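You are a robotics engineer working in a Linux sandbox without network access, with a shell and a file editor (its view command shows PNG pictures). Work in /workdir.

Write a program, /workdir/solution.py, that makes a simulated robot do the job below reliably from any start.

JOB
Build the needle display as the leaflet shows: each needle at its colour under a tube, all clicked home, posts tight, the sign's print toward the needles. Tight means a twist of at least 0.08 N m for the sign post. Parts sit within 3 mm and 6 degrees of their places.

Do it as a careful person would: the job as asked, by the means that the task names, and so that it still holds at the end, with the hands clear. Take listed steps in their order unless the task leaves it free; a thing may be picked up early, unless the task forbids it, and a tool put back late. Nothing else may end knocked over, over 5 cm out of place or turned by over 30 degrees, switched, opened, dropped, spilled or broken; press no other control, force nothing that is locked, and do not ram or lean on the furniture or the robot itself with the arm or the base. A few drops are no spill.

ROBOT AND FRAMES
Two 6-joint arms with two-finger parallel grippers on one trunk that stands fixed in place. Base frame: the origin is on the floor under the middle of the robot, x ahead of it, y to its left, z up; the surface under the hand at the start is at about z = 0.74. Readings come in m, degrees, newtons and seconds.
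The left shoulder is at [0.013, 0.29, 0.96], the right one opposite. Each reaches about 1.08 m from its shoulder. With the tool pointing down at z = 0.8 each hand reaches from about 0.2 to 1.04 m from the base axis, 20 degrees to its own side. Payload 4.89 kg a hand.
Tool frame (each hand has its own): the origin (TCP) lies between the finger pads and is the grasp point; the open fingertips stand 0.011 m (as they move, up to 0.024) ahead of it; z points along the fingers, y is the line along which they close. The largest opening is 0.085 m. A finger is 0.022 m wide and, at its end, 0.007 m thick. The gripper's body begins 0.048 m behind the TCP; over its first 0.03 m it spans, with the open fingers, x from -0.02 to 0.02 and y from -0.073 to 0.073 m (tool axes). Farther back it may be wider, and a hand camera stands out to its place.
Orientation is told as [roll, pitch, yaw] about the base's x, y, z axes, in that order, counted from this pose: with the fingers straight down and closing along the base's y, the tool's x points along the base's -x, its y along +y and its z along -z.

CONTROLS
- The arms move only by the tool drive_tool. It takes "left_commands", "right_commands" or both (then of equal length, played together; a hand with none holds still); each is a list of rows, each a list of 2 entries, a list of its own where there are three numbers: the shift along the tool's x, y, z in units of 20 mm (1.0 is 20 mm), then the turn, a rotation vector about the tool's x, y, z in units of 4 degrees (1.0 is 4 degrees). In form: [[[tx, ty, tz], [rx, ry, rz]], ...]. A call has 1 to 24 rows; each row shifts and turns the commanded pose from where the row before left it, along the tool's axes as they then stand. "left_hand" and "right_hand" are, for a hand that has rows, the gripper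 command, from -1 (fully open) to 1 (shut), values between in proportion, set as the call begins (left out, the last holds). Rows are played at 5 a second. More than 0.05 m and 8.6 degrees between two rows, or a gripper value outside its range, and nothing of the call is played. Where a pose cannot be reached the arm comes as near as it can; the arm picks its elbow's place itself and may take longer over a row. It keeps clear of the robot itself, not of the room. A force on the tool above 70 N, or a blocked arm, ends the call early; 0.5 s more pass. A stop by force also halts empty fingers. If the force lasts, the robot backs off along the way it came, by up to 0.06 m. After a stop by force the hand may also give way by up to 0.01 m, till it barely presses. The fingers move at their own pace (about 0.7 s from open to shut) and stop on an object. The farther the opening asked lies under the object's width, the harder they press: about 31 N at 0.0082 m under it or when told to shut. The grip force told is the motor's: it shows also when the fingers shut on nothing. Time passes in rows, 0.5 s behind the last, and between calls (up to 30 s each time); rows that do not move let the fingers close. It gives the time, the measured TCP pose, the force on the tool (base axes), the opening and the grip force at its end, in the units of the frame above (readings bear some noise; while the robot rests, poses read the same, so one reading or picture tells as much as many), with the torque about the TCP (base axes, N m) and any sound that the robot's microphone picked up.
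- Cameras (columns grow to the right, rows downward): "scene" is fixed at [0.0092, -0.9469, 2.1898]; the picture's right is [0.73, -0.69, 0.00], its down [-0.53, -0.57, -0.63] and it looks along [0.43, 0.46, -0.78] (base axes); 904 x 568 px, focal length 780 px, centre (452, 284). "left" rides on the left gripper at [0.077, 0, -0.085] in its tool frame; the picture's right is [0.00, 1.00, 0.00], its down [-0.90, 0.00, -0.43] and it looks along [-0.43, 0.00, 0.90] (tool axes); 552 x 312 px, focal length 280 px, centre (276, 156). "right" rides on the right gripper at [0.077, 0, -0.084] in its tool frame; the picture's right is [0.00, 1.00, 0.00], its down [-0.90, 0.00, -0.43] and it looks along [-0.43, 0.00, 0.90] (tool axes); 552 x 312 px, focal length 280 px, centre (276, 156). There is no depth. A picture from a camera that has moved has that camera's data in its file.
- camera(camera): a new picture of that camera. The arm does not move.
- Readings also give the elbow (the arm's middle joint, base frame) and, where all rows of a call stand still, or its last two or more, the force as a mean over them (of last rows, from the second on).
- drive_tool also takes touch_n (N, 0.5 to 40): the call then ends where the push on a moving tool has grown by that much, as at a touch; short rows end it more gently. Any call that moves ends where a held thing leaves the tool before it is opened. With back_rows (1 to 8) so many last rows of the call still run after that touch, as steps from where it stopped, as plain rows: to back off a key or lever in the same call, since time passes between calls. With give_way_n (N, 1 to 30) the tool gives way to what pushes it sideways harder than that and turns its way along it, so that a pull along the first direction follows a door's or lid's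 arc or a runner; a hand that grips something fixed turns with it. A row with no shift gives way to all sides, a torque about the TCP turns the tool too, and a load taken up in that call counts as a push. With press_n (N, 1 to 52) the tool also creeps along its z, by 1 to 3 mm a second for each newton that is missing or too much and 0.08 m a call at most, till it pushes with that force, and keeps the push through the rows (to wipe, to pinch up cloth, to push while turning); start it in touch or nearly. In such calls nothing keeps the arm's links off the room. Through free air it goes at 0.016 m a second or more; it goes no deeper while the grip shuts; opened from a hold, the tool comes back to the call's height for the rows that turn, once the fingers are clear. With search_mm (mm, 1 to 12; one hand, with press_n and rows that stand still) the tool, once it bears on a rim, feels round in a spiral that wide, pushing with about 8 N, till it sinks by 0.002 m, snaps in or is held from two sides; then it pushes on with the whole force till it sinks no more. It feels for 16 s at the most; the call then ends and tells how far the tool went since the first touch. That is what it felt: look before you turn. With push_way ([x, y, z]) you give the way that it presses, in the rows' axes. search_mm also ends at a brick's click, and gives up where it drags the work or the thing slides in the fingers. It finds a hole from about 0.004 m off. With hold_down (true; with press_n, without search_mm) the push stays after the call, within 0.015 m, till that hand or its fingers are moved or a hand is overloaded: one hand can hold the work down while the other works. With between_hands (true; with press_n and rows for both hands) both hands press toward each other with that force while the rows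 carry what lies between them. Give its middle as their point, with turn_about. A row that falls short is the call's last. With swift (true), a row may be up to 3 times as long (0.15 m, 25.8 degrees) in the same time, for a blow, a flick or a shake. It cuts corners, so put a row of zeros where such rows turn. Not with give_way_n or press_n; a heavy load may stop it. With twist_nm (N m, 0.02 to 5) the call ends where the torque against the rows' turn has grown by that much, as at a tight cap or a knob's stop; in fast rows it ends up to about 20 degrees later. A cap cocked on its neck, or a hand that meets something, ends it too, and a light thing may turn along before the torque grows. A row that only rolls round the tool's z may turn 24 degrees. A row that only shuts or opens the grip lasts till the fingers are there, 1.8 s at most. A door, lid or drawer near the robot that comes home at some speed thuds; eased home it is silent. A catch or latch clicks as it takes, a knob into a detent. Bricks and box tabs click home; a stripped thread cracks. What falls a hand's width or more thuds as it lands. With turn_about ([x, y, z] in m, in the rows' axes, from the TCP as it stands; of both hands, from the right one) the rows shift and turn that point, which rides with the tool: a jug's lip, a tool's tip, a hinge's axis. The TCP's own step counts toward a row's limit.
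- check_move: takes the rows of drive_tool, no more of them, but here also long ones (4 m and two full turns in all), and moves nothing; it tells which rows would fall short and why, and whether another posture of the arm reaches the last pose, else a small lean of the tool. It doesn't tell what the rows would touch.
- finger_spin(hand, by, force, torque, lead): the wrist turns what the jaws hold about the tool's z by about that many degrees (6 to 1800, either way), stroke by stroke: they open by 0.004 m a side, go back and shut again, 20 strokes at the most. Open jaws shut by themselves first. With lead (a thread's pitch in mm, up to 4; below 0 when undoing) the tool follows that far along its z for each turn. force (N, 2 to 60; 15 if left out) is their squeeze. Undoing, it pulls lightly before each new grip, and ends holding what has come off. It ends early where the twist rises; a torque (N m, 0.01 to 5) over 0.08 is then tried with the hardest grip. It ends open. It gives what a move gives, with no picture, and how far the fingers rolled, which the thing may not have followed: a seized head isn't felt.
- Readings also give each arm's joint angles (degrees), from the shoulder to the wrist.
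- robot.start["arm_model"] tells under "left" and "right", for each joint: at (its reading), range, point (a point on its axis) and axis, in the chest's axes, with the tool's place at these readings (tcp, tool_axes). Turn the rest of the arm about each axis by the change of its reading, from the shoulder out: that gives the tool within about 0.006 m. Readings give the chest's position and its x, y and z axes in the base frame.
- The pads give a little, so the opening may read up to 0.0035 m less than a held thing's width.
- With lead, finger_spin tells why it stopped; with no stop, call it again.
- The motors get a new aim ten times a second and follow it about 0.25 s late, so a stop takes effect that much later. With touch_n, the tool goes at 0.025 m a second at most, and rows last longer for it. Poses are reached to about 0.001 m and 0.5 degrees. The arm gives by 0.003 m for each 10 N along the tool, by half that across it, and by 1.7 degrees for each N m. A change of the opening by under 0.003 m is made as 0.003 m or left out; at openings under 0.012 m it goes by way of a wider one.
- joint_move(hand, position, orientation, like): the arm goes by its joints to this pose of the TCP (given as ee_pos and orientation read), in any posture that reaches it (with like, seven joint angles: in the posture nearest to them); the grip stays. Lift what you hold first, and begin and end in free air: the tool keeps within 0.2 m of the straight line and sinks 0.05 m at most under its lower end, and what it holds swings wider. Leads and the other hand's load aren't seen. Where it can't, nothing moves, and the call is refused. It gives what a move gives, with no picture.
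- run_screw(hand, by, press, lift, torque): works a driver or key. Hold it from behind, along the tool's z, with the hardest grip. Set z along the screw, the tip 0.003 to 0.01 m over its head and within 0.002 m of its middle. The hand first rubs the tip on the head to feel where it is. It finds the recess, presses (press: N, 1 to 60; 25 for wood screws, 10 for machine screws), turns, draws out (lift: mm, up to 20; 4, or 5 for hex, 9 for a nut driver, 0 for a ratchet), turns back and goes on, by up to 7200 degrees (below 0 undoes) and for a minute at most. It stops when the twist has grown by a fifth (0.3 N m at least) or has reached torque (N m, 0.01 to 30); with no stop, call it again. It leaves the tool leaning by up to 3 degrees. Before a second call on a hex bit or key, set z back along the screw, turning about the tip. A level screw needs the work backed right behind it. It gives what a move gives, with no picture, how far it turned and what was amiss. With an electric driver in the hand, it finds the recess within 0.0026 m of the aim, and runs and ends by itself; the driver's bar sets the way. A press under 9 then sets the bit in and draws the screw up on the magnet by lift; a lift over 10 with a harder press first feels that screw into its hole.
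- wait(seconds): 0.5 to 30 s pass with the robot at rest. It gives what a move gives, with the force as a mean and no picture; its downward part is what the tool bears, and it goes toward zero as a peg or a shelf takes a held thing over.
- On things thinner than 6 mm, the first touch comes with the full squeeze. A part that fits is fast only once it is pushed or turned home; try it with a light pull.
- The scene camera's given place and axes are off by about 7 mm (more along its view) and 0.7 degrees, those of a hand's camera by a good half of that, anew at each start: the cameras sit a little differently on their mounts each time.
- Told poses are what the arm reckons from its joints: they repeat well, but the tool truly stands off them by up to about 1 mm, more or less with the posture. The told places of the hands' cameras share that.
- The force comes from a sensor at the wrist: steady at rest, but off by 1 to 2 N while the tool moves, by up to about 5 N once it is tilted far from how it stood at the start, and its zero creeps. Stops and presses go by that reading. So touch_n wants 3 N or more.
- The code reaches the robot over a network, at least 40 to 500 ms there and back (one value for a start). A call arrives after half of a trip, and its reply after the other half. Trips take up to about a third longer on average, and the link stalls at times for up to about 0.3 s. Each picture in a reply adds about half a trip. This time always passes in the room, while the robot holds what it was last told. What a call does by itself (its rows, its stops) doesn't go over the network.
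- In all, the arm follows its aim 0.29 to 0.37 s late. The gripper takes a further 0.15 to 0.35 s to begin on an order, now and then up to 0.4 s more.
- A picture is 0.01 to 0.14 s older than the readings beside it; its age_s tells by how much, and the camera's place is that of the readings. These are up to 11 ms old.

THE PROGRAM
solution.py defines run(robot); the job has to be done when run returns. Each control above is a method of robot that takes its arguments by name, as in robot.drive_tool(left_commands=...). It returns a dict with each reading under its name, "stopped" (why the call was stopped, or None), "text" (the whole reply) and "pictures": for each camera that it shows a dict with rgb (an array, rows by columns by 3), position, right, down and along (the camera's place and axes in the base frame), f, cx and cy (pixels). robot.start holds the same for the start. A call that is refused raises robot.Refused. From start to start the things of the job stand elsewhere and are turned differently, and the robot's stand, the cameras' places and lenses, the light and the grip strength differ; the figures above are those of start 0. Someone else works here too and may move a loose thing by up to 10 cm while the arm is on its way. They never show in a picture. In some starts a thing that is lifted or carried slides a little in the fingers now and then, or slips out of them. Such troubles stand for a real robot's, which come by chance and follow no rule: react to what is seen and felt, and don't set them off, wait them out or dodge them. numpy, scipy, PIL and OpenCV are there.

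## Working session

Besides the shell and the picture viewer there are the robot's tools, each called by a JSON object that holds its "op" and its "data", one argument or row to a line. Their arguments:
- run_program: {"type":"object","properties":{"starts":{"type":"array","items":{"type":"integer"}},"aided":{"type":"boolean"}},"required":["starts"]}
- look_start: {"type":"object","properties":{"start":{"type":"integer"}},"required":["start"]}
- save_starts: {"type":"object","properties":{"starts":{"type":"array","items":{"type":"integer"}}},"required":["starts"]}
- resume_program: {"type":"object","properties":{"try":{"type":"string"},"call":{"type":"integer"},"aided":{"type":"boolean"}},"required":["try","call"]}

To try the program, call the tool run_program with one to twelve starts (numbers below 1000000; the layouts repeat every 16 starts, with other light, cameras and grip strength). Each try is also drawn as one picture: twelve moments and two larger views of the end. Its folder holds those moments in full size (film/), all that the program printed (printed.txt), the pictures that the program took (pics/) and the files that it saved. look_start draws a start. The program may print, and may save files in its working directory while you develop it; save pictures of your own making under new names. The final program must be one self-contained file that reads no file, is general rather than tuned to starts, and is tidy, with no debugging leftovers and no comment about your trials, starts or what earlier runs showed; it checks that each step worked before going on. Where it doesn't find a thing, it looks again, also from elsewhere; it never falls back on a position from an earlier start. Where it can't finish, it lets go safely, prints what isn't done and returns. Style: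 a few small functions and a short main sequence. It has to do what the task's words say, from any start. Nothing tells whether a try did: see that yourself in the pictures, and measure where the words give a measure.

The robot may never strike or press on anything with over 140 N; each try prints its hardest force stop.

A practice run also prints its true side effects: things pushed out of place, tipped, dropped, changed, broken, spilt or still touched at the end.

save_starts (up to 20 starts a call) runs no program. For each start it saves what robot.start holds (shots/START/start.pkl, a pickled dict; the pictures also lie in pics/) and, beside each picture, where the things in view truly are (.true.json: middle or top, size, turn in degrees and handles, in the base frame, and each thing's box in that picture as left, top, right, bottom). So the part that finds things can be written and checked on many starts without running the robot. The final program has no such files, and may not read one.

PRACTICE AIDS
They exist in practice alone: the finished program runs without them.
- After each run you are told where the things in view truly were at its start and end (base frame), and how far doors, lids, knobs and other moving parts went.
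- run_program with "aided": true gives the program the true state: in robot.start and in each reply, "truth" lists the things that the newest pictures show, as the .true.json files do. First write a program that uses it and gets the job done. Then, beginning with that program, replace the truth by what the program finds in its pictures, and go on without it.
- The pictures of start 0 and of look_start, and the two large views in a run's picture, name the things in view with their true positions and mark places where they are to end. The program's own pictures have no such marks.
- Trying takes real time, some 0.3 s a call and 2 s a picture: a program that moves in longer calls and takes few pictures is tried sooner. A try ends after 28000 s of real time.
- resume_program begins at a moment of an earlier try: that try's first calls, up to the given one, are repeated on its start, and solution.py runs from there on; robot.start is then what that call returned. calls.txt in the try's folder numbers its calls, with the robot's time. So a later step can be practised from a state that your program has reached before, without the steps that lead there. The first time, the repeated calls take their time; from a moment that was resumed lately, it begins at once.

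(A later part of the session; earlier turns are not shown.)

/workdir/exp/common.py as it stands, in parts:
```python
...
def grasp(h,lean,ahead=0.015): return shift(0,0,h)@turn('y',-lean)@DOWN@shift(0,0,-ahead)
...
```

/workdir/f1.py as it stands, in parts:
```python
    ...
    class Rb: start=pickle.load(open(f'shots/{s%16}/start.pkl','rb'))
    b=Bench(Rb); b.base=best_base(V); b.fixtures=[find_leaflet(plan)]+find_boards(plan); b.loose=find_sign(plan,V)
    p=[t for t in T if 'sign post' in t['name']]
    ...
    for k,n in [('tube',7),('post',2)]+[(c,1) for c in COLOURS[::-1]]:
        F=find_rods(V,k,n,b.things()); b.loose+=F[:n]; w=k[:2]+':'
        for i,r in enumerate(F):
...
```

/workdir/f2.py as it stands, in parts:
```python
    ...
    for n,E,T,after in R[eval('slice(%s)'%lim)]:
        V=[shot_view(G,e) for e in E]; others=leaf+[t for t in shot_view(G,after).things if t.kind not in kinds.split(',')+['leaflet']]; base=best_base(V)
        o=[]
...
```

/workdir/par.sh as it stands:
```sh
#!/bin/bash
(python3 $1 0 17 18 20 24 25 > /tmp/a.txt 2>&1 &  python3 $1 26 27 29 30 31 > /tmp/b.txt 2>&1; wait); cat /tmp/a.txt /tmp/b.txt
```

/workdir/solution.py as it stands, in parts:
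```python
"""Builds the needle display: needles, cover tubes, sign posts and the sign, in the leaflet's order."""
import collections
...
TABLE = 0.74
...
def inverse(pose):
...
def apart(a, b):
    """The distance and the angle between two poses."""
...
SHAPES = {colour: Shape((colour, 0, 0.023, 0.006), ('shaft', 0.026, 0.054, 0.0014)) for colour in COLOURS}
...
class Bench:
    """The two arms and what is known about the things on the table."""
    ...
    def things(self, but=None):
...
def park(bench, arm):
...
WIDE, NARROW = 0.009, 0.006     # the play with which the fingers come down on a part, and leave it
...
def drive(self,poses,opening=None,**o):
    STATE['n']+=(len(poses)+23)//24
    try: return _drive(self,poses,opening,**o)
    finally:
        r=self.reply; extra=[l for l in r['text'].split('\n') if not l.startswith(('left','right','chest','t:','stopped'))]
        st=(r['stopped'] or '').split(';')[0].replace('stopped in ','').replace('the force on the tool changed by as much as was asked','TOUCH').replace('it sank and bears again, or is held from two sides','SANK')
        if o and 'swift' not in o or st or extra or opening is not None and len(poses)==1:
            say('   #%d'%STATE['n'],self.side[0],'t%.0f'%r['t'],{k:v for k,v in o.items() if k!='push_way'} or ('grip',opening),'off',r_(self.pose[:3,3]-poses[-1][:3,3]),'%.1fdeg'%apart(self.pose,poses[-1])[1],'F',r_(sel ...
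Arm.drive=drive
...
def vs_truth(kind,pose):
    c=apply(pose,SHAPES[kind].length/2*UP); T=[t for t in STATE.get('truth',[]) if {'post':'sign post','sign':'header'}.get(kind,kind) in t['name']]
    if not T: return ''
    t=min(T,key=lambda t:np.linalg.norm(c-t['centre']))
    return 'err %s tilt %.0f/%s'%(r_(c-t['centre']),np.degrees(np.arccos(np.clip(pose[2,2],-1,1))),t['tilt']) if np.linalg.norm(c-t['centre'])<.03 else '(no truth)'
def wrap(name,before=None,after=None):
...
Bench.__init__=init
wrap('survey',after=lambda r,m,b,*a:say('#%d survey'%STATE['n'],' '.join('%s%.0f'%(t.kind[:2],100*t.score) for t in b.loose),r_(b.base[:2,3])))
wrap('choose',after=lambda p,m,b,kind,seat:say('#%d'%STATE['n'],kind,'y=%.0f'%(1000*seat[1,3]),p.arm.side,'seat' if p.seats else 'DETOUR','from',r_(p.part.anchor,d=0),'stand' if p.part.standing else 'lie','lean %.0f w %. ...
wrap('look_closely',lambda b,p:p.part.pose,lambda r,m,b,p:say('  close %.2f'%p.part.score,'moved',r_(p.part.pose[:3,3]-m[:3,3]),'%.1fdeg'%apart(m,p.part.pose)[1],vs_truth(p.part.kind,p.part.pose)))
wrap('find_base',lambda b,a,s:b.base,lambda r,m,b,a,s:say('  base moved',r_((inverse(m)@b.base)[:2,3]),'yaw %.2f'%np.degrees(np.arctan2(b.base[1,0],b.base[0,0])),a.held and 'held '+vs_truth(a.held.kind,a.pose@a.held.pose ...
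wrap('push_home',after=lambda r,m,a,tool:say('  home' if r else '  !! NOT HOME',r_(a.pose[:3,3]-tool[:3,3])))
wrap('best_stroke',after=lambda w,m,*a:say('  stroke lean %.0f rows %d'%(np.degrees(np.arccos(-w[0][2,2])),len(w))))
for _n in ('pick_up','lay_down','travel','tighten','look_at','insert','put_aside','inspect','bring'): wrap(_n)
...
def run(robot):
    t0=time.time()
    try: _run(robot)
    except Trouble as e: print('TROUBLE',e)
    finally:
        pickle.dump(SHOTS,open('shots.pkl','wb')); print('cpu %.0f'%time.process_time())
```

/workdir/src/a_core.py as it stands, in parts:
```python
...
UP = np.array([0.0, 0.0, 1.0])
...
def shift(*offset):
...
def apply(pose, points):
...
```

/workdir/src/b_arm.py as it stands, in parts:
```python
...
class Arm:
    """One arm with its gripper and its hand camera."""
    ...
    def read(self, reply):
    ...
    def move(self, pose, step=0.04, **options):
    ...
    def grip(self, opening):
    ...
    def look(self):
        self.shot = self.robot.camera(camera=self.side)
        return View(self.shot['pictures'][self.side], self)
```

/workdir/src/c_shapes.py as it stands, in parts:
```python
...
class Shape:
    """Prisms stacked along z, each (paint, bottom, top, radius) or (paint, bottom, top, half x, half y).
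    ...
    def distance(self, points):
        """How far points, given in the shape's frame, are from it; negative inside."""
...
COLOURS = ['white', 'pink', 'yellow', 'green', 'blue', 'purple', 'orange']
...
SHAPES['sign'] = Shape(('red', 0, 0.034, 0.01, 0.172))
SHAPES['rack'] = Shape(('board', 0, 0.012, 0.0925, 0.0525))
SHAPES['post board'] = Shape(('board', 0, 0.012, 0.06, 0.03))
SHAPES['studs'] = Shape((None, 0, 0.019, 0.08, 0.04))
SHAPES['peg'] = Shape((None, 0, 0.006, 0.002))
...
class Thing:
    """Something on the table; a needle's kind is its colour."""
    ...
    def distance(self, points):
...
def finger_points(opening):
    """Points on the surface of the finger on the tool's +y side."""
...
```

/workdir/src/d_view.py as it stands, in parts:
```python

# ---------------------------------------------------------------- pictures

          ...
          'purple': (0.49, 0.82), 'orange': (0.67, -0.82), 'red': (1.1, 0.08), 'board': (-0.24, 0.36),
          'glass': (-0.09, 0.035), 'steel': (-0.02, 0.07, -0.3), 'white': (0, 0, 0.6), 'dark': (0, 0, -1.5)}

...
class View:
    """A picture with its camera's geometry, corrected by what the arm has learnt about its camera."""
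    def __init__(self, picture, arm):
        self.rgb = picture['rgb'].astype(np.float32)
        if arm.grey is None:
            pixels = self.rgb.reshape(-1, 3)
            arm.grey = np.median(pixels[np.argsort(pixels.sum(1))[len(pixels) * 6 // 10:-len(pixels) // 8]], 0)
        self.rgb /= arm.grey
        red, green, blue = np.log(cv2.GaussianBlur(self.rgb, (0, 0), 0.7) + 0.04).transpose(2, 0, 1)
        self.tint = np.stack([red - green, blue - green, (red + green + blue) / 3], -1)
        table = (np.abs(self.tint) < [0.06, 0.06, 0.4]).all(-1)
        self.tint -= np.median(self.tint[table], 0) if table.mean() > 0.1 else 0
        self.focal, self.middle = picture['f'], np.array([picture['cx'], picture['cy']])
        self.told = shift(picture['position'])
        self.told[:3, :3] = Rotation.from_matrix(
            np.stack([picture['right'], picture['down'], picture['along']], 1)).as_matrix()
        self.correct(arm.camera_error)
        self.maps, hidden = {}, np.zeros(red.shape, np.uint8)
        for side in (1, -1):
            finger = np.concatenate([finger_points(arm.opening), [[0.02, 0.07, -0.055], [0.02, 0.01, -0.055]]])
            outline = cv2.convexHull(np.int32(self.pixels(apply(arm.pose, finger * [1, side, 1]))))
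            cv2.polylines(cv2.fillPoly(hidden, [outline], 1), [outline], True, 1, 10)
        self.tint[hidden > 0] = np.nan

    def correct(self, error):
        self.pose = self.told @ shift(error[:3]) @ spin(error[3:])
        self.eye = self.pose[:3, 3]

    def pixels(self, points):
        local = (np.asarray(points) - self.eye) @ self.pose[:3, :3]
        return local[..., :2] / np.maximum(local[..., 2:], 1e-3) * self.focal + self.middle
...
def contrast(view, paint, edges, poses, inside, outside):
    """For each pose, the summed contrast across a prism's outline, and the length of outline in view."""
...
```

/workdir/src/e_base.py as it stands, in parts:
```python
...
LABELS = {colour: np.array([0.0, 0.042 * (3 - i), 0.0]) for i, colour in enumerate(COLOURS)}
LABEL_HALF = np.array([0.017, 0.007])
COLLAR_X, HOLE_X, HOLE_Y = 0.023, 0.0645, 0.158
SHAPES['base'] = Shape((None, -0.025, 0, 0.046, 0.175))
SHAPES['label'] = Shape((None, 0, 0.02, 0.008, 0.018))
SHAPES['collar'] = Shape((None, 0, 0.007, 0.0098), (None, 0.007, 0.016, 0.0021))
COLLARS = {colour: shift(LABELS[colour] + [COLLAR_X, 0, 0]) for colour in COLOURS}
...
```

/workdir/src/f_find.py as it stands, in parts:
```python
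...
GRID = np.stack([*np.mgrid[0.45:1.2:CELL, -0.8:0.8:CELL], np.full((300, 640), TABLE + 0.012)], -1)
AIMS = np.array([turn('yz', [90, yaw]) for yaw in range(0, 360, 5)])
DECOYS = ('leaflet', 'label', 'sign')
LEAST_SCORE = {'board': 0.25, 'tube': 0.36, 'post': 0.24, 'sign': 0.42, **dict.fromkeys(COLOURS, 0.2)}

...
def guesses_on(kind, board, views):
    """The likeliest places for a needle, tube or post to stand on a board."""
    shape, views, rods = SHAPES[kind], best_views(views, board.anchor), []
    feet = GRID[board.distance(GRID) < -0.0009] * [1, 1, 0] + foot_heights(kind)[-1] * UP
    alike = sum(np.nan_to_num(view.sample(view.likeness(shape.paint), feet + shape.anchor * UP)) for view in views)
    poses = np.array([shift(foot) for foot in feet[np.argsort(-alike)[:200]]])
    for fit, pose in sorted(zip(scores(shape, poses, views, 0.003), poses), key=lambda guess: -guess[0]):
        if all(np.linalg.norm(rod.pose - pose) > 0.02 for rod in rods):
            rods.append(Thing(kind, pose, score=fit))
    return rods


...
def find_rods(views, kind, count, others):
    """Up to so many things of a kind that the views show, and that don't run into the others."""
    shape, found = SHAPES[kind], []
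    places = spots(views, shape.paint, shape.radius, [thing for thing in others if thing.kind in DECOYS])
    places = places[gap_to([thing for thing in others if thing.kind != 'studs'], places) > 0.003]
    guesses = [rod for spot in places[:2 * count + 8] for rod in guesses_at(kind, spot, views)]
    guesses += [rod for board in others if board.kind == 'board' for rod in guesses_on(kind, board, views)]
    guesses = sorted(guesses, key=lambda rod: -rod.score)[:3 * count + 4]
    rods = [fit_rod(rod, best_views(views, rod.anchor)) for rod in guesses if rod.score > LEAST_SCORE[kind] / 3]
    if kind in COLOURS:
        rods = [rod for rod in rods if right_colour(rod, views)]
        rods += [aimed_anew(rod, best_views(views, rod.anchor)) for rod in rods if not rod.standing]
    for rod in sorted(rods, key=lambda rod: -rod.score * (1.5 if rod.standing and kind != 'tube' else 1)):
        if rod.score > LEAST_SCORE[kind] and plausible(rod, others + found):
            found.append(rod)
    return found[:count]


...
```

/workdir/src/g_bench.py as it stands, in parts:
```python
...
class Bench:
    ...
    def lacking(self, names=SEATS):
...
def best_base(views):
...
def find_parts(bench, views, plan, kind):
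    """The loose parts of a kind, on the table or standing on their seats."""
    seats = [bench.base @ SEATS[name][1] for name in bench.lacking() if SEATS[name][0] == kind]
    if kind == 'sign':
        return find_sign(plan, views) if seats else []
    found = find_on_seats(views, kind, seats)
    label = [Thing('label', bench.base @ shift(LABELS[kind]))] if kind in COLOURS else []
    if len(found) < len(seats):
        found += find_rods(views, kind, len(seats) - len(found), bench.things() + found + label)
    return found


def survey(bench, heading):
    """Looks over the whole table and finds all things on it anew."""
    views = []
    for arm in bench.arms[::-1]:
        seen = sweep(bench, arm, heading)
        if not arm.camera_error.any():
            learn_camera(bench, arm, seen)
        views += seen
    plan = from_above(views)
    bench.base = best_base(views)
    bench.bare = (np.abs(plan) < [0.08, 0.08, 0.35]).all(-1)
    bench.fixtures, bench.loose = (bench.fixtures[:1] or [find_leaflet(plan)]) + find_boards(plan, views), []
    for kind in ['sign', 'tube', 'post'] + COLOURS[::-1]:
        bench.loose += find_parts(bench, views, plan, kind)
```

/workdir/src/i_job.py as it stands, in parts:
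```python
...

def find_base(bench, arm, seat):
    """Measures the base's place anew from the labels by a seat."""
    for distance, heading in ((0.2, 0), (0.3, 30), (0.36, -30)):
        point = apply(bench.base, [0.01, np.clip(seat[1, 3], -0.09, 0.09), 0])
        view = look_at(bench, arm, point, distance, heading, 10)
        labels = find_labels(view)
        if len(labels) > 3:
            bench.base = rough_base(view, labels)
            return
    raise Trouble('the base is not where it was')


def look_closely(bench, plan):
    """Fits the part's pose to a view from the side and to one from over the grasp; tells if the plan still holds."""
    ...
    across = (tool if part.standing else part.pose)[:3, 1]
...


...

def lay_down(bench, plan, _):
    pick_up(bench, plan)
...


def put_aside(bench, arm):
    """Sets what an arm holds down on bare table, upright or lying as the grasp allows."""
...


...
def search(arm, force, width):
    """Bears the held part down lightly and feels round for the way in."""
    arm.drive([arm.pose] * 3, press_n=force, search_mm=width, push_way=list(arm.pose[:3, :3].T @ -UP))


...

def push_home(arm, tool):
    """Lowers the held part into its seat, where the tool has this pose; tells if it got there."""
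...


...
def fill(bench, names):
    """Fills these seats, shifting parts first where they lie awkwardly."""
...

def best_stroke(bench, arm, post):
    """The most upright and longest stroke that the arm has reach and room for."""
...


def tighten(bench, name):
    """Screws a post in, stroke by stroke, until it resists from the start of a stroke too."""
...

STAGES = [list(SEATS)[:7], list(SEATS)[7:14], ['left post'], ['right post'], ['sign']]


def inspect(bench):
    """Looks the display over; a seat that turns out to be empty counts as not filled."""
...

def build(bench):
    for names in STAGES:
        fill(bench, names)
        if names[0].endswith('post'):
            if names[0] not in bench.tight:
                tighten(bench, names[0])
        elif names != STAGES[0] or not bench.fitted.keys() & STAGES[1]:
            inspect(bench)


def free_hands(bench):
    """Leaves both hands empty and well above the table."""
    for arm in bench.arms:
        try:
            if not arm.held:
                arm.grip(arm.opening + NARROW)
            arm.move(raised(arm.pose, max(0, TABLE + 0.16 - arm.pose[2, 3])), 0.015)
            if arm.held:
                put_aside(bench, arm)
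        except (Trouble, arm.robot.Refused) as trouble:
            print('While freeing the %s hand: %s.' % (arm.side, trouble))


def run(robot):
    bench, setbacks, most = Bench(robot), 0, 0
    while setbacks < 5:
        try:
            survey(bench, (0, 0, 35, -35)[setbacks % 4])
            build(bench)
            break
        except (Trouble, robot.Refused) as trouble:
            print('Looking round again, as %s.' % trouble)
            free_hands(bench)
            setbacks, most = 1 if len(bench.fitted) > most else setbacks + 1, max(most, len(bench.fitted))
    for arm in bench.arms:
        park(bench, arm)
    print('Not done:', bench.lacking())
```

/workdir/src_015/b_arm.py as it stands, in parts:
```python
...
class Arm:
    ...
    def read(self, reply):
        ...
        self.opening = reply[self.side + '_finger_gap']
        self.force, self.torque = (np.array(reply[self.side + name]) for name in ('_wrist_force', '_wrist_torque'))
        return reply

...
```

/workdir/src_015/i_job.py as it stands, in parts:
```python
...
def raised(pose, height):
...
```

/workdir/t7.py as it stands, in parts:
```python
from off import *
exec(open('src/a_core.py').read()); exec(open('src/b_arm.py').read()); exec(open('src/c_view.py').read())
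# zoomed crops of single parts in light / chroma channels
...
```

View /workdir/view/w.png

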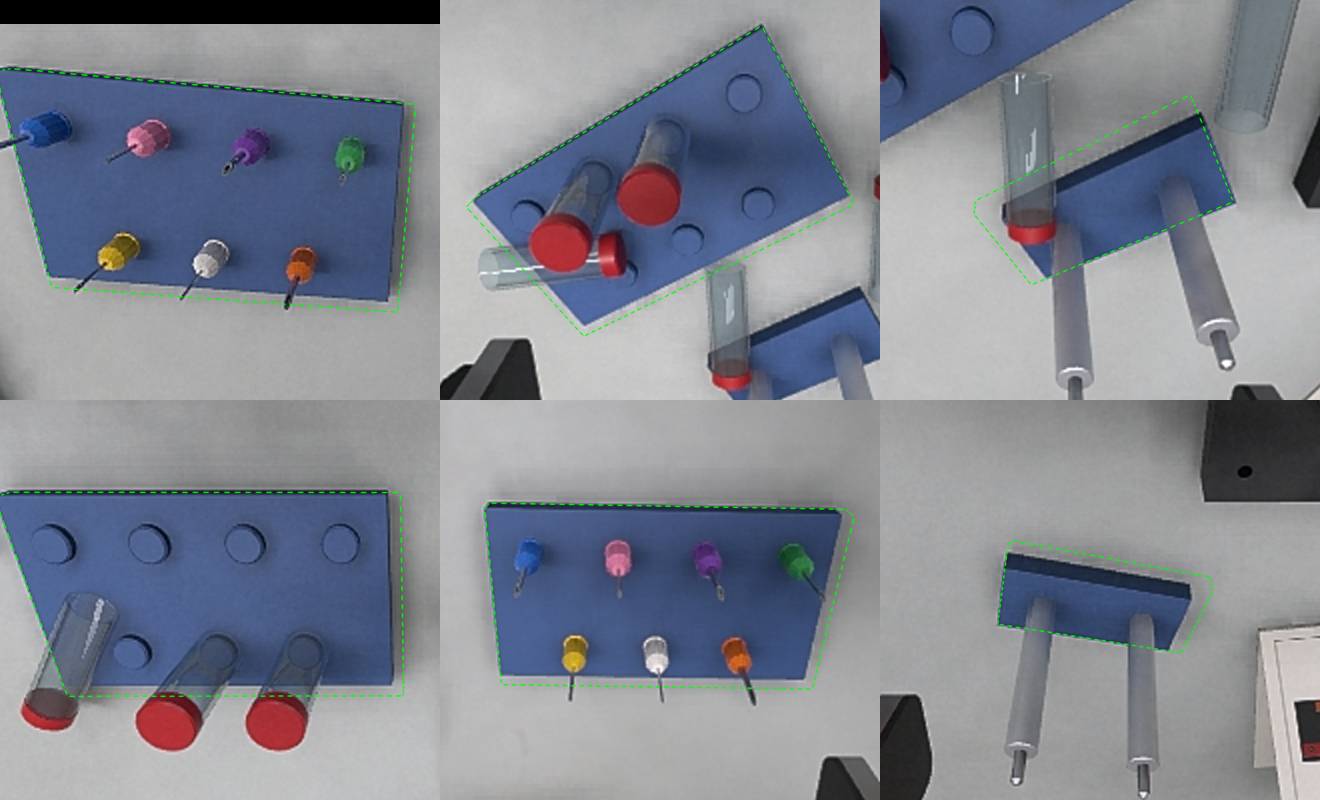

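```bash
cd /workdir && export OMP_NUM_THREADS=1 && sed -i "s/0.012, 0.0925, 0.0525/0.012, 0.09, 0.05/; s/0.012, 0.06, 0.03))/0.012, 0.055, 0.025))/; s/0.019, 0.08, 0.04/0.019, 0.078, 0.038/" src/c_shapes.py && (python3 v12.py 0 > /tmp/a.txt 2>&1 & python3 v12.py 1 > /tmp/b.txt 2>&1; wait); cat /tmp/a.txt /tmp/b.txt
```

```text
34 0.9s [([810, -264], 90, 0.77), ([952, -251], 90, 0.63), ([879, 391], 110, 0.77)]
34 0.8s [([810, -264], 90, 0.78), ([952, -250], 90, 0.67), ([879, 392], 110, 0.81)]
34 0.8s [([810, -264], 90, 0.75), ([952, -248], 90, 0.54), ([879, 392], 110, 0.8)]
34 1.1s [([809, -264], 90, 0.61), ([950, -252], 89, 0.5), ([879, 392], 110, 0.81)]
41 0.8s [([793, -298], 120, 0.66), ([908, -215], 120, 0.54), ([740, 385], 85, 0.84)]
41 0.8s [([793, -296], 120, 0.69), ([907, -215], 120, 0.62), ([740, 384], 85, 0.84)]
41 0.8s [([793, -298], 120, 0.7), ([907, -216], 120, 0.61), ([740, 384], 85, 0.85)]
41 0.8s [([793, -298], 120, 0.67), ([907, -215], 120, 0.57), ([740, 384], 85, 0.85)]
45 0.9s [([802, -375], 89, 0.71), ([939, -329], 120, 0.74), ([839, 369], 95, 0.74)]
45 0.7s [([802, -375], 89, 0.72), ([939, -329], 120, 0.76), ([839, 372], 95, 0.83)]
45 0.7s [([802, -374], 89, 0.72), ([939, -328], 120, 0.73), ([839, 373], 95, 0.8)]
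45 0.9s [([803, -376], 89, 0.74), ([939, -330], 120, 0.72), ([839, 372], 95, 0.82)]
0 1.1s [([760, -414], 90, 0.7), ([967, -381], 111, 0.75), ([812, 239], 97, 0.82)]
17 1.2s [([733, -238], 100, 0.69), ([870, -200], 100, 0.62), ([877, 411], 87, 0.76)]
18 0.8s [([810, -264], 90, 0.75), ([951, -251], 90, 0.65), ([878, 392], 110, 0.75)]
20 0.8s [([758, -413], 84, 0.84), ([936, -310], 108, 0.8), ([784, 272], 125, 0.81)]
24 0.9s [([828, -369], 93, 0.77), ([960, -303], 112, 0.77), ([908, 282], 92, 0.72)]
25 0.8s [([791, -297], 120, 0.77), ([906, -215], 120, 0.59), ([741, 386], 85, 0.83)]
26 0.8s [([762, -416], 90, 0.68), ([922, -394], 68, 0.75), ([822, 226], 93, 0.8)]
27 0.8s [([786, -348], 89, 0.63), ([1010, -317], 113, 0.73), ([741, 327], 55, 0.82)]
29 1.1s [([805, -377], 89, 0.79), ([942, -332], 120, 0.78), ([839, 369], 95, 0.76)]
30 1.1s [([760, -315], 90, 0.61), ([1012, -279], 122, 0.7), ([746, 330], 106, 0.85)]
31 1.1s [([760, -364], 90, 0.81), ([987, -283], 76, 0.78), ([788, 283], 89, 0.81)]
```

View /workdir/view/w.png

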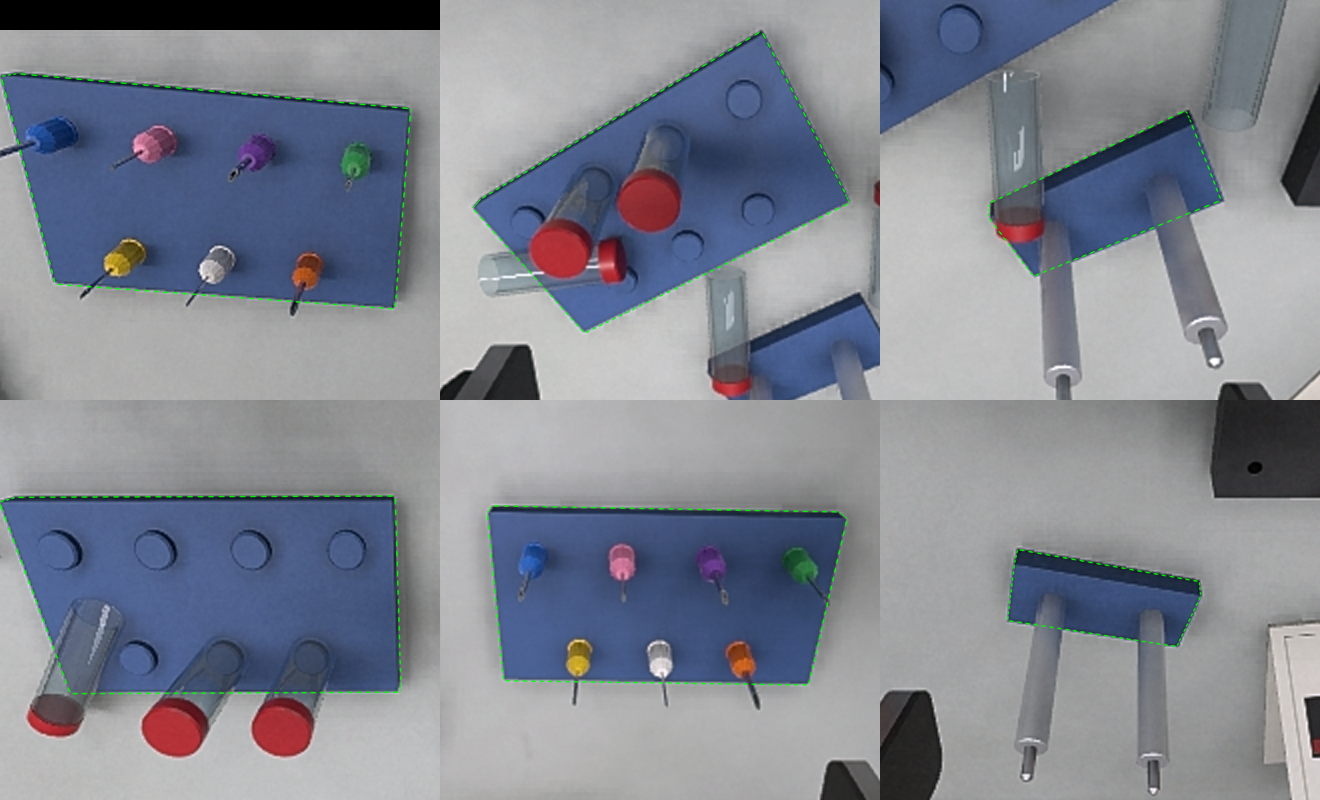

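```bash
cd /workdir && export OMP_NUM_THREADS=1 && sed -i 's/b.fixtures=\[find_leaflet(plan)\]+find_boards(plan)/b.fixtures=[find_leaflet(plan)]+find_boards(plan,V)/; s/F=find_rods(V,k,n,b.things())/F=find_parts(b,V,plan,k)/' f1.py && sed -i "s/others=leaf+\[t for t in shot_view(G,after).things if t.kind not in kinds.split(',')+\['leaflet'\]\]/others=leaf+find_boards(from_above(V),V)+[t for t in shot_view(G,after).things if t.kind not in kinds.split(',')+['leaflet','board','studs']]/" f2.py && ./par.sh f1.py; (python3 f2.py 015_start45:white:1,9 > /tmp/a.txt 2>&1 & python3 f2.py 015_start34:blue:1,6 015_start37:blue:1,5 015_start41:purple,white:1,5 > /tmp/b.txt 2>&1; wait); cat /tmp/a.txt /tmp/b.txt
```

```text
Traceback (most recent call last):
  File "/workdir/f1.py", line 14, in <module>
    F=find_parts(b,V,plan,k); b.loose+=F[:n]; w=k[:2]+':'
  File "src/g_bench.py", line 143, in find_parts
    found += find_rods(views, kind, len(seats) - len(found), bench.things() + found + label)
             ~~~~~~~~~^^^^^^^^^^^^^^^^^^^^^^^^^^^^^^^^^^^^^^^^^^^^^^^^^^^^^^^^^^^^^^^^^^^^^^
  File "src/f_find.py", line 108, in find_rods
    guesses += [rod for board in others if board.kind == 'board' for rod in guesses_on(kind, board, views)]
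                                                                            ~~~~~~~~~~^^^^^^^^^^^^^^^^^^^^
  File "src/f_find.py", line 74, in guesses_on
    for fit, pose in sorted(zip(scores(shape, poses, views, 0.003), poses), key=lambda guess: -guess[0]):
                                ~~~~~~^^^^^^^^^^^^^^^^^^^^^^^^^^^^
  File "src/d_view.py", line 97, in scores
    total, length = np.sum([contrast(view, paint, edges, poses, min(slack, *half), slack)
                            ~~~~~~~~^^^^^^^^^^^^^^^^^^^^^^^^^^^^^^^^^^^^^^^^^^^^^^^^^^^^^
  File "src/d_view.py", line 77, in contrast
    eyes = np.einsum('nji,nj->ni', poses[:, :3, :3], view.eye - poses[:, :3, 3])
                                   ~~~~~^^^^^^^^^^^
IndexError: too many indices for array: array is 1-dimensional, but 3 were indexed
Traceback (most recent call last):
  File "/workdir/f1.py", line 14, in <module>
    F=find_parts(b,V,plan,k); b.loose+=F[:n]; w=k[:2]+':'
  File "src/g_bench.py", line 143, in find_parts
    found += find_rods(views, kind, len(seats) - len(found), bench.things() + found + label)
             ~~~~~~~~~^^^^^^^^^^^^^^^^^^^^^^^^^^^^^^^^^^^^^^^^^^^^^^^^^^^^^^^^^^^^^^^^^^^^^^
  File "src/f_find.py", line 108, in find_rods
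    guesses += [rod for board in others if board.kind == 'board' for rod in guesses_on(kind, board, views)]
                                                                            ~~~~~~~~~~^^^^^^^^^^^^^^^^^^^^
  File "src/f_find.py", line 74, in guesses_on
    for fit, pose in sorted(zip(scores(shape, poses, views, 0.003), poses), key=lambda guess: -guess[0]):
                                ~~~~~~^^^^^^^^^^^^^^^^^^^^^^^^^^^^
  File "src/d_view.py", line 97, in scores
    total, length = np.sum([contrast(view, paint, edges, poses, min(slack, *half), slack)
                            ~~~~~~~~^^^^^^^^^^^^^^^^^^^^^^^^^^^^^^^^^^^^^^^^^^^^^^^^^^^^^
  File "src/d_view.py", line 77, in contrast
    eyes = np.einsum('nji,nj->ni', poses[:, :3, :3], view.eye - poses[:, :3, 3])
                                   ~~~~~^^^^^^^^^^^
IndexError: too many indices for array: array is 1-dimensional, but 3 were indexed
Traceback (most recent call last):
  File "/workdir/f2.py", line 13, in <module>
    t0=time.time(); F=find_rods(V,kind,1,others+[Thing('label',base@shift(LABELS[kind]))]); tr=[t for t in T if kind in t['name']]; others+=F
                      ~~~~~~~~~^^^^^^^^^^^^^^^^^^^^^^^^^^^^^^^^^^^^^^^^^^^^^^^^^^^^^^^^^^^
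  File "src/f_find.py", line 108, in find_rods
    guesses += [rod for board in others if board.kind == 'board' for rod in guesses_on(kind, board, views)]
                                                                            ~~~~~~~~~~^^^^^^^^^^^^^^^^^^^^
  File "src/f_find.py", line 74, in guesses_on
    for fit, pose in sorted(zip(scores(shape, poses, views, 0.003), poses), key=lambda guess: -guess[0]):
                                ~~~~~~^^^^^^^^^^^^^^^^^^^^^^^^^^^^
  File "src/d_view.py", line 97, in scores
    total, length = np.sum([contrast(view, paint, edges, poses, min(slack, *half), slack)
                            ~~~~~~~~^^^^^^^^^^^^^^^^^^^^^^^^^^^^^^^^^^^^^^^^^^^^^^^^^^^^^
  File "src/d_view.py", line 77, in contrast
    eyes = np.einsum('nji,nj->ni', poses[:, :3, :3], view.eye - poses[:, :3, 3])
                                   ~~~~~^^^^^^^^^^^
IndexError: too many indices for array: array is 1-dimensional, but 3 were indexed
Traceback (most recent call last):
  File "/workdir/f2.py", line 13, in <module>
    t0=time.time(); F=find_rods(V,kind,1,others+[Thing('label',base@shift(LABELS[kind]))]); tr=[t for t in T if kind in t['name']]; others+=F
                      ~~~~~~~~~^^^^^^^^^^^^^^^^^^^^^^^^^^^^^^^^^^^^^^^^^^^^^^^^^^^^^^^^^^^
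  File "src/f_find.py", line 108, in find_rods
    guesses += [rod for board in others if board.kind == 'board' for rod in guesses_on(kind, board, views)]
                                                                            ~~~~~~~~~~^^^^^^^^^^^^^^^^^^^^
  File "src/f_find.py", line 74, in guesses_on
    for fit, pose in sorted(zip(scores(shape, poses, views, 0.003), poses), key=lambda guess: -guess[0]):
                                ~~~~~~^^^^^^^^^^^^^^^^^^^^^^^^^^^^
  File "src/d_view.py", line 97, in scores
    total, length = np.sum([contrast(view, paint, edges, poses, min(slack, *half), slack)
                            ~~~~~~~~^^^^^^^^^^^^^^^^^^^^^^^^^^^^^^^^^^^^^^^^^^^^^^^^^^^^^
  File "src/d_view.py", line 77, in contrast
    eyes = np.einsum('nji,nj->ni', poses[:, :3, :3], view.eye - poses[:, :3, 3])
                                   ~~~~~^^^^^^^^^^^
IndexError: too many indices for array: array is 1-dimensional, but 3 were indexed
```

```bash
cd /workdir && export OMP_NUM_THREADS=1 && python3 - <<'EOF'
p='src/f_find.py'; s=open(p).read()
s=s.replace("GRID[board.distance(GRID) < -0.0009]","GRID[board.distance(GRID - 0.006 * UP) < -0.005]")
open(p,'w').write(s)
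p='src/d_view.py'; s=open(p).read()
s=s.replace("""            total, length = np.sum([contrast(view, paint, edges, poses, min(slack, *half), slack)
                                    for view in views], 0)
""","""            total, length = sum((contrast(view, paint, edges, poses, min(slack, *half), slack) for view in views),
                                np.zeros((2, len(poses))))
""")
open(p,'w').write(s)
EOF
./par.sh f1.py 2>&1 | tail -20; (python3 f2.py 015_start45:white:1,9 > /tmp/a.txt 2>&1 & python3 f2.py 015_start34:blue:1,6 015_start37:blue:1,5 015_start41:purple,white:1,5 > /tmp/b.txt 2>&1; wait); tail -n 14 /tmp/a.txt /tmp/b.txt
```

```text
0 47s tu:64 61 60(3) 59(3) 57 56 56 po:43 39 or:61 pu:54 bl:38 gr:53 ye:67 pi:50 wh:60
17 46s tu:73 70 70 67(3) 64 62(3) 52s po:55 51 or:73 pu:51 bl:42 gr:57 ye:75 pi:51 wh:58
18 40s tu:63 62 61 61(3) 59s 57 54 po:49 45 or:66 pu:47 bl:43 gr:49 ye:59 pi:50 wh:49
20 39s tu:67(3) 64(3) 63 62(3) 61 59 52s po:53 53 or:62 pu:47 bl:46 gr:49 ye:59 pi:46 wh:43
24 33s tu:68 67 66 64 63 58 51s po:51 50 or:71 pu:44 bl:39 gr:48 ye:68 pi:50 wh:53
25 32s tu:74 65 62 60 57s 57 56s po:54 46 or:62 pu:53 bl:48 gr:60 ye:61 pi:49 wh:51
26 48s tu:63 63 61 61 60(3) 60(3) 55s po:53 39 or:63 pu:48 bl:49 gr:56 ye:68 pi:52 wh:60
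27 39s tu:66 62 60 59(3) 54 53s 51s po:46 36(3) or:61 pu:46 bl:39 gr:48 ye:60 pi:47 wh:45
29 39s tu:69(4) 69(3) 69(3) 65(3) 61s(3) 59 57s(3) po:53(3) 33(3) or:65 pu:46 bl:50 gr:54 ye:62 pi:52 wh:52
30 33s tu:65 63 63 62 58 58 48s po:39 30 or:66 pu:51 bl:51 gr:56 ye:65 pi:47 wh:52
31 35s tu:64 61 60 58 57 56s 54s po:48 47 or:59 pu:48 bl:37 gr:52 ye:56 pi:52 wh:47
==> /tmp/a.txt <==
015_start45 243 wh 0.34 [-132, -136, 48] (5s)
015_start45 297 wh 0.28 [1, 0, 2] (4s)
015_start45 343 wh 0.35 [-1, 2, 0] (4s)
015_start45 389 wh 0.32 [-130, -136, 46] (5s)
015_start45 435 wh 0.33 [-132, -136, 48] (3s)
015_start45 481 wh 0.27 [0, 1, 1] (2s)
015_start45 527 wh 0.32 [-3, 2, 1] (3s)
015_start45 573 wh 0.34 [-133, -137, 45] (5s)

==> /tmp/b.txt <==
015_start34 162 bl 0.48 [1, -1, 0] (3s)
015_start34 248 bl 0.46 [1, -2, 0] (4s)
015_start34 298 bl 0.48 [1, -1, 0] (4s)
015_start34 344 bl 0.50 [0, -2, 0] (2s)
015_start34 390 bl 0.43 [1, -1, 0] (3s)
015_start37 157 bl 0.49 [3, -1, 0] (3s)
015_start37 203 bl 0.57 [0, -2, 5] (3s)
015_start37 258 bl 0.43 [2, 0, 0] (4s)
015_start37 304 bl 0.51 [4, -1, 0] (4s)
015_start41 167 pu 0.73 [-1, 0, 0] (4s) wh 0.39 [0, -1, 0] (3s)
015_start41 213 pu 0.63 [-1, 0, 0] (4s) wh 0.33 [-1, -1, 0] (3s)
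015_start41 259 pu 0.67 [0, 0, 0] (3s) wh 0.32 [0, -1, 0] (3s)
015_start41 305 pu 0.68 [-1, 0, 0] (3s) wh 0.39 [0, -1, 0] (3s)
```

```bash
cd /workdir && export OMP_NUM_THREADS=1 && python3 - <<'EOF'
p='src/d_view.py'; s=open(p).read()
old=s[s.index("        self.maps, hidden = {}"):s.index("    def correct(self, error):")]
new='''        finger = np.concatenate([finger_points(arm.opening), [[0.02, 0.07, -0.055], [0.02, 0.01, -0.055]]])
        for side in (1, -1):
            self.hide(apply(arm.pose, finger * [1, side, 1]), 10)

    def hide(self, points, border):
        """Blanks the part of the picture that these points span."""
        outline, hidden = cv2.convexHull(np.int32(self.pixels(points))), np.zeros(self.rgb.shape[:2], np.uint8)
        cv2.polylines(cv2.fillPoly(hidden, [outline], 1), [outline], True, 1, border)
        self.tint[hidden > 0], self.maps = np.nan, {}

'''
s=s.replace(old,new); open(p,'w').write(s)
p='src/e_base.py'; s=open(p).read()
s=s.replace("SHAPES['label'] = Shape((None, 0, 0.02, 0.008, 0.018))\n","")
s=s.replace("LABEL_HALF = np.array([0.017, 0.007])\n","LABEL_HALF = np.array([0.017, 0.007])\nLABEL_STRIP = np.array(list(itertools.product((-0.008, 0.008), np.linspace(-0.144, 0.144, 9), [0])))\n")
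open(p,'w').write(s)
p='src/f_find.py'; s=open(p).read()
s=s.replace("DECOYS = ('leaflet', 'label', 'sign')\n","").replace("if thing.kind in DECOYS]","if thing.kind in ('leaflet', 'sign')]")
open(p,'w').write(s)
p='src/g_bench.py'; s=open(p).read()
s=s.replace("    label = [Thing('label', bench.base @ shift(LABELS[kind]))] if kind in COLOURS else []\n","").replace(" + found + label)"," + found)")
s=s.replace("""    bench.base = best_base(views)
    bench.bare""","""    bench.base = best_base(views)
    for view in views:
        view.hide(apply(bench.base, LABEL_STRIP), 3)
    bench.bare""")
open(p,'w').write(s)
s=open('f2.py').read()
s=s.replace("others+[Thing('label',base@shift(LABELS[kind]))]","others").replace("        o=[]\n","        o=[]; [v.hide(apply(base,LABEL_STRIP),3) for v in V]\n"); open('f2.py','w').write(s)
EOF
(python3 f2.py 015_start45:white:1,5 > /tmp/a.txt 2>&1 & python3 f2.py 015_start45:white:5,9 015_start37:blue:1,3 > /tmp/b.txt 2>&1; wait); tail -n 14 /tmp/a.txt /tmp/b.txt
```

```text
==> /tmp/a.txt <==
015_start45 243 wh 0.29 [-1, 1, 0] (4s)
015_start45 297 wh 0.28 [1, 0, 2] (3s)
015_start45 343 wh 0.35 [-1, 2, 0] (3s)
015_start45 389 wh 0.24 [4, -1, 0] (4s)

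==> /tmp/b.txt <==
015_start45 435 wh 0.28 [-2, 2, 0] (4s)
015_start45 481 wh 0.27 [-47, 519, -1] (3s)
015_start45 527 wh 0.32 [-3, 2, 1] (3s)
015_start45 573 wh 0.29 [-2, 2, 0] (4s)
015_start37 157 bl 0.49 [3, -1, 0] (4s)
015_start37 203 bl 0.52 [1, 1, 0] (3s)
```

```bash
cd /workdir && export OMP_NUM_THREADS=1 && (X="PAINTS['white']=(0,0,.42)" python3 f2.py 015_start45:white:0,9 015_start41:white:0,3 > /tmp/a.txt 2>&1 & X="PAINTS['white']=(0.03,0,.3)" python3 f2.py 015_start45:white:0,9 015_start41:white:0,3  > /tmp/b.txt 2>&1; wait); tail -n 14 /tmp/a.txt /tmp/b.txt
```

```text
==> /tmp/a.txt <==
015_start45 54 wh 0.52 [-1, 1, 0] (3s)
015_start45 243 wh 0.33 [-1, 1, 0] (3s)
015_start45 297 wh 0.32 [0, 0, 2] (3s)
015_start45 343 wh 0.36 [-1, 2, 0] (3s)
015_start45 389 wh 0.34 [-2, 2, 0] (5s)
015_start45 435 wh 0.35 [-2, 2, 0] (4s)
015_start45 481 wh 0.32 [0, 1, 1] (3s)
015_start45 527 wh 0.36 [-3, 3, 1] (3s)
015_start45 573 wh 0.34 [-1, 1, 0] (4s)
015_start41 82 wh 0.52 [0, -1, 0] (3s)
015_start41 167 wh 0.42 [0, -1, 0] (4s)
015_start41 213 wh 0.36 [-1, 0, 0] (3s)

==> /tmp/b.txt <==
015_start45 54 wh 0.55 [-1, 1, 0] (3s)
015_start45 243 wh 0.37 [-1, 1, 0] (3s)
015_start45 297 wh 0.36 [0, 1, 1] (3s)
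015_start45 343 wh 0.40 [0, 1, 0] (3s)
015_start45 389 wh 0.32 [4, 0, 0] (4s)
015_start45 435 wh 0.39 [-1, 1, 0] (3s)
015_start45 481 wh 0.37 [0, 1, 1] (4s)
015_start45 527 wh 0.40 [-3, 2, 1] (3s)
015_start45 573 wh 0.38 [-1, 1, 0] (4s)
015_start41 82 wh 0.55 [0, -1, 0] (4s)
015_start41 167 wh 0.44 [0, -1, 0] (4s)
015_start41 213 wh 0.38 [-1, 0, 0] (4s)
```

```bash
cd /workdir && export OMP_NUM_THREADS=1 && python3 - <<'EOF'
p='src/d_view.py'; s=open(p).read()
s=s.replace("'white': (0, 0, 0.6)","'white': (0.03, 0, 0.38)"); open(p,'w').write(s)
p='src/b_arm.py'; s=open(p).read()
s=s.replace("""        self.shot = self.robot.camera(camera=self.side)
        return View(self.shot['pictures'][self.side], self)
""","""        return View(self.robot.camera(camera=self.side)['pictures'][self.side], self)
"""); open(p,'w').write(s)
p='src/i_job.py'; s=open(p).read()
s=s[:s.index("def build(bench):")]+'''def build(bench):
    """Does what is left of the leaflet's steps, and takes the hands away."""
    for names in STAGES:
        fill(bench, names)
        if not names[0].endswith('post'):
            inspect(bench)
        elif names[0] not in bench.tight:
            tighten(bench, names[0])
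    for arm in bench.arms:
        park(bench, arm)


def free_hand(bench, arm):
    """Leaves a hand empty and well above the table."""
    if not arm.held:
        arm.grip(arm.opening + NARROW)
    arm.move(raised(arm.pose, max(0, TABLE + 0.16 - arm.pose[2, 3])), 0.015)
    if arm.held:
        put_aside(bench, arm)


def worked(robot, step, *arguments):
    try:
        step(*arguments)
    except (Trouble, robot.Refused) as trouble:
        print('Setback: %s.' % trouble)
        return False
    return True


def run(robot):
    bench, setbacks, most = Bench(robot), 0, 0
    while setbacks < len(SURVEY_HEADINGS):
        if worked(robot, survey, bench, SURVEY_HEADINGS[setbacks]) and worked(robot, build, bench):
            return
        for arm in bench.arms:
            worked(robot, free_hand, bench, arm)
        setbacks = 1 if len(bench.fitted) > most else setbacks + 1
        most = max(most, len(bench.fitted))
    loose_posts = [name + ' tight' for name in ('left post', 'right post') if name not in bench.tight]
    print('Not done:', ', '.join(bench.lacking() + loose_posts) or 'the last check')
'''
s=s.replace("['left post'], ['right post'], ['sign']]\n","['left post'], ['right post'], ['sign']]\nSURVEY_HEADINGS = [0, 0, 35, -35, 0, 20, -20]       # one for each setback in a row without progress\n")
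open(p,'w').write(s)
EOF
cat > exp/debug.py <<'EOF'


# ======== DEBUG (not in the final file)
import pickle, time, re
LOG=open('log.txt','w'); SHOTS=[]; STATE={'n':0}
def say(*a): print(*a,file=LOG,flush=True)
def r_(v,k=1000,d=1): return str(np.round(np.asarray(v,float)*k,d).tolist()).replace(' ','')
class Spy:
    def __init__(self,robot): self.r=robot; self.start=robot.start; self.Refused=robot.Refused
    def drive_tool(self,**k):
        STATE['n']+=1; STATE['reply']=r=self.r.drive_tool(**k); return r
    def camera(self,**k):
        STATE['n']+=1; STATE['shot']=r=self.r.camera(**k); return r
_drive=Arm.drive
def drive(self,poses,opening=None,**o):
    try: return _drive(self,poses,opening,**o)
    finally:
        r=STATE['reply']; extra=[l for l in r['text'].split('\n') if not l.startswith(('left','right','chest','t:','stopped'))]
        st=(r['stopped'] or '').split(';')[0].replace('stopped in ','').replace('the force on the tool changed by as much as was asked','TOUCH').replace('it sank and bears again, or is held from two sides','SANK')
        if o and 'swift' not in o or st or extra or opening is not None and len(poses)==1:
            say('   #%d'%STATE['n'],self.side[0],'t%.0f'%r['t'],{k:v for k,v in o.items() if k!='push_way'} or ('grip',opening),'off',r_(self.pose[:3,3]-poses[-1][:3,3]),'%.1fdeg'%apart(self.pose,poses[-1])[1],'F',r_(self.force,1),'T',r_(r[self.side+'_wrist_torque'],1,2),'gap %.1f'%(self.opening*1000),re.sub(r' \(\w+ hand\)','',st),*[e.replace('tool went since the first touch','went') for e in extra])
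Arm.drive=drive
_look=Arm.look
def look(self):
    v=_look(self); shot=STATE['shot']; p=shot['pictures'][self.side]; STATE['truth']=shot.get('truth') or []
    SHOTS.append(dict(n=STATE['n'],side=self.side,picture={k:p[k] for k in ('rgb','position','right','down','along','f','cx','cy')},pose=self.pose,opening=self.opening,truth=STATE['truth'],err=self.camera_error,grey=self.grey,held=self.held and (self.held.kind,self.held.pose),things=[(t.kind,t.pose,t.shape.pieces) for t in STATE['bench'].things()]))
    if self.held: say('  held',vs_truth(self.held.kind,self.pose@self.held.pose))
    return v
Arm.look=look
def vs_truth(kind,pose):
    c=apply(pose,SHAPES[kind].length/2*UP); T=[t for t in STATE.get('truth',[]) if {'post':'sign post','sign':'header'}.get(kind,kind) in t['name']]
    if not T: return '(no truth)'
    t=min(T,key=lambda t:np.linalg.norm(c-t['centre']))
    return 'err %s tilt %.0f/%s'%(r_(c-t['centre'],d=0).replace('.0',''),np.degrees(np.arccos(np.clip(pose[2,2],-1,1))),t['tilt']) if np.linalg.norm(c-t['centre'])<.03 else '(no truth)'
def wrap(name,before=None,after=None):
    f=globals()[name]
    def g(*a,**k):
        m=before and before(*a,**k)
        try: r=f(*a,**k)
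        except Trouble as e: say('  !! #%d'%STATE['n'],name,e); raise
        if after: after(r,m,*a,**k)
        return r
    g.__name__=name; globals()[name]=g
_init=Bench.__init__
def init(self,robot): _init(self,robot); STATE['bench']=self
Bench.__init__=init
def tilt_(T): return np.degrees(np.arccos(np.clip(-T[2,2],-1,1)))
def chosen(r,m,b,names):
    p,name=r
    say('#%d'%STATE['n'],'choose',name.replace(' ','_'),p.arm.side,p.action.__name__,'from',r_(p.part.anchor,d=0),'stand' if p.part.standing else 'lie','lean %.0f w %.0f merit %.1f'%(tilt_(p.grasp.pose),1000*p.grasp.width,1000*p.merit))
wrap('survey',after=lambda r,m,b,*a:say('#%d survey'%STATE['n'],' '.join('%s%.0f'%(t.kind[:2],100*t.score)+('' if t.standing or t.kind=='tube' else '_'+r_(t.anchor,d=0).replace('.0','')) for t in b.loose),r_(b.base[:2,3])))
wrap('choose',after=chosen)
wrap('look_closely',lambda b,p:p.part.pose,lambda r,m,b,p:say('  close %.2f'%p.part.score,'moved',r_(p.part.pose[:3,3]-m[:3,3]),'%.1fdeg'%apart(m,p.part.pose)[1],vs_truth(p.part.kind,p.part.pose),'' if r else 'REPLAN'))
wrap('find_base',lambda b,a,s:b.base,lambda r,m,b,a,s:say('  base moved',r_((inverse(m)@b.base)[:2,3]),'yaw %.2f'%np.degrees(np.arctan2(b.base[1,0],b.base[0,0]))))
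wrap('push_home',after=lambda r,m,a,tool:say('  home' if r else '  !! NOT HOME',r_(a.pose[:3,3]-tool[:3,3])))
wrap('best_stroke',after=lambda w,m,*a:say('  stroke lean %.0f rows %d'%(tilt_(w[0]),len(w))))
wrap('inspect',after=lambda r,m,b:say('  inspected'))
for _n in ('pick_up','lay_down','travel','tighten','look_at','insert','put_aside','fill','drag','park','free_hand'): wrap(_n)
_run=run
def run(robot):
    try: _run(Spy(robot))
    finally:
        pickle.dump(SHOTS,open('shots.pkl','wb')); print('cpu %.0f'%time.process_time())
EOF
cat > brief.py <<'EOF'
import sys,re
for d in sys.argv[1:]:
    print('==',d); out=[]; last=''
    for l in open(d+'/log.txt'):
        l=l.rstrip()
        m=re.match(r'#(\d+) choose (\w+) (\w+) (\w+) from (\S+) (\w+) lean (\d+) w (\d+) merit (\S+)',l)
        if m:
            nm=m[2].split('_'); out.append('\n#%s %s %s%s%s m%s'%(m[1],nm[0][:2]+nm[-1][0].upper(),m[3][0].upper(),'~w'+m[8]+':' if m[4]=='lay_down' else 'DRAG' if m[4]=='drag' else '|' if m[6]=='stand' else '_',m[7],m[9])); continue
        m=re.search(r'close (\S+) .*?(err (\S+)|no truth)',l)
        if m: out.append('c%s%s%s'%(m[1][1:],m[3] or '','RE' if 'REPLAN' in l else '')); continue
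        m=re.search(r'held err (\S+) tilt (\d+)/(\d+)',l)
        if m: out.append('h%s%s'%(m[1],'' if abs(int(m[2])-int(m[3]))<3 else '/%s'%m[3])); continue
        m=re.search(r'base moved \[(\S+),(\S+)\]',l)
        if m and max(abs(float(m[1])),abs(float(m[2])))>2.9: out.append('B[%s,%s]'%(m[1],m[2]))
        m=re.match(r"\s+#(\d+) \w t\d+ (\{.*?\}) off \[(\S+),(\S+),(\S+)\] (\S+)deg F \[(\S+),(\S+),(\S+)\].*gap (\S+)(.*)",l)
        if m:
            o=eval(m[2]); t=m[11]; c='*' if 'snap' in t else ''
            if 'search_mm' in o: out.append('S%s%s%s'%('' if 'SANK' in t else '?',m[5],c))
            elif 'twist_nm' in o: out.append('T%s'%(re.search(r'row (\d+)',t)[1] if 'row' in t else '.'))
            elif o.get('touch_n',0)>8: out.append('P%s%s'%('' if 'TOUCH' in t else '?',c))
            elif 'TOUCH' in t: out.append('t%s%s'%(m[5],c))
            continue
        m=re.search(r'home (\S+)',l)
        if m: out.append('H'+m[1]); continue
        if '!!' in l:
            w=l.split(None,3)[-1]
            if w!=last: out.append('\n'+l.strip())
            last=w; continue
        if 'survey' in l: out.append('\n'+l); last=''
        if 'stroke' in l: out.append(l.strip())
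    print(' '.join(out))
EOF
./build.sh exp/debug.py; python3 -m pyflakes solution.py 2>/dev/null | head; timeout 550 python3 p2.py 015_start34:1:0 015_start41:1:0 2>&1 | tail -30
```

```text
1410 solution.py
015_start34 1 21s si70 tu64 tu64 tu64 tu63 tu62 tu57 tu57 po48 po47 bl48 gr52 ye65 pi53 wh20 [('blue', array([0.908, 0.287, 0.746]))]
   green needle insert l m7.4 w12 tilt15 6s
   yellow needle insert l m7.5 w12 tilt15 6s
   pink needle insert l m7.3 w12 tilt15 6s
   white needle insert l m6.9 w12 tilt15 6s
   blue needle drag l m-1.3 w0 tilt0 5s
   blue needle lay_down l m2.9 w12 tilt10 5s
   blue needle insert l m7.1 w12 tilt52 0s
015_start41 1 22s si63 tu66 tu62 tu60 tu60 tu56 tu47 tu45 po52 po43 pu73 bl31 gr54 ye46 pi50 wh22 [('purple', array([0.752, 0.382, 0.758]))]
   purple needle lay_down l m4.5 w12 tilt25 5s
   purple needle insert l m5.5 w12 tilt45 0s
   blue needle insert l m7.4 w12 tilt15 2s
   green needle insert l m7.4 w12 tilt15 2s
   yellow needle insert l m7.5 w12 tilt15 3s
   pink needle insert l m7.3 w12 tilt15 2s
   white needle insert l m2.0 w12 tilt15 3s
```

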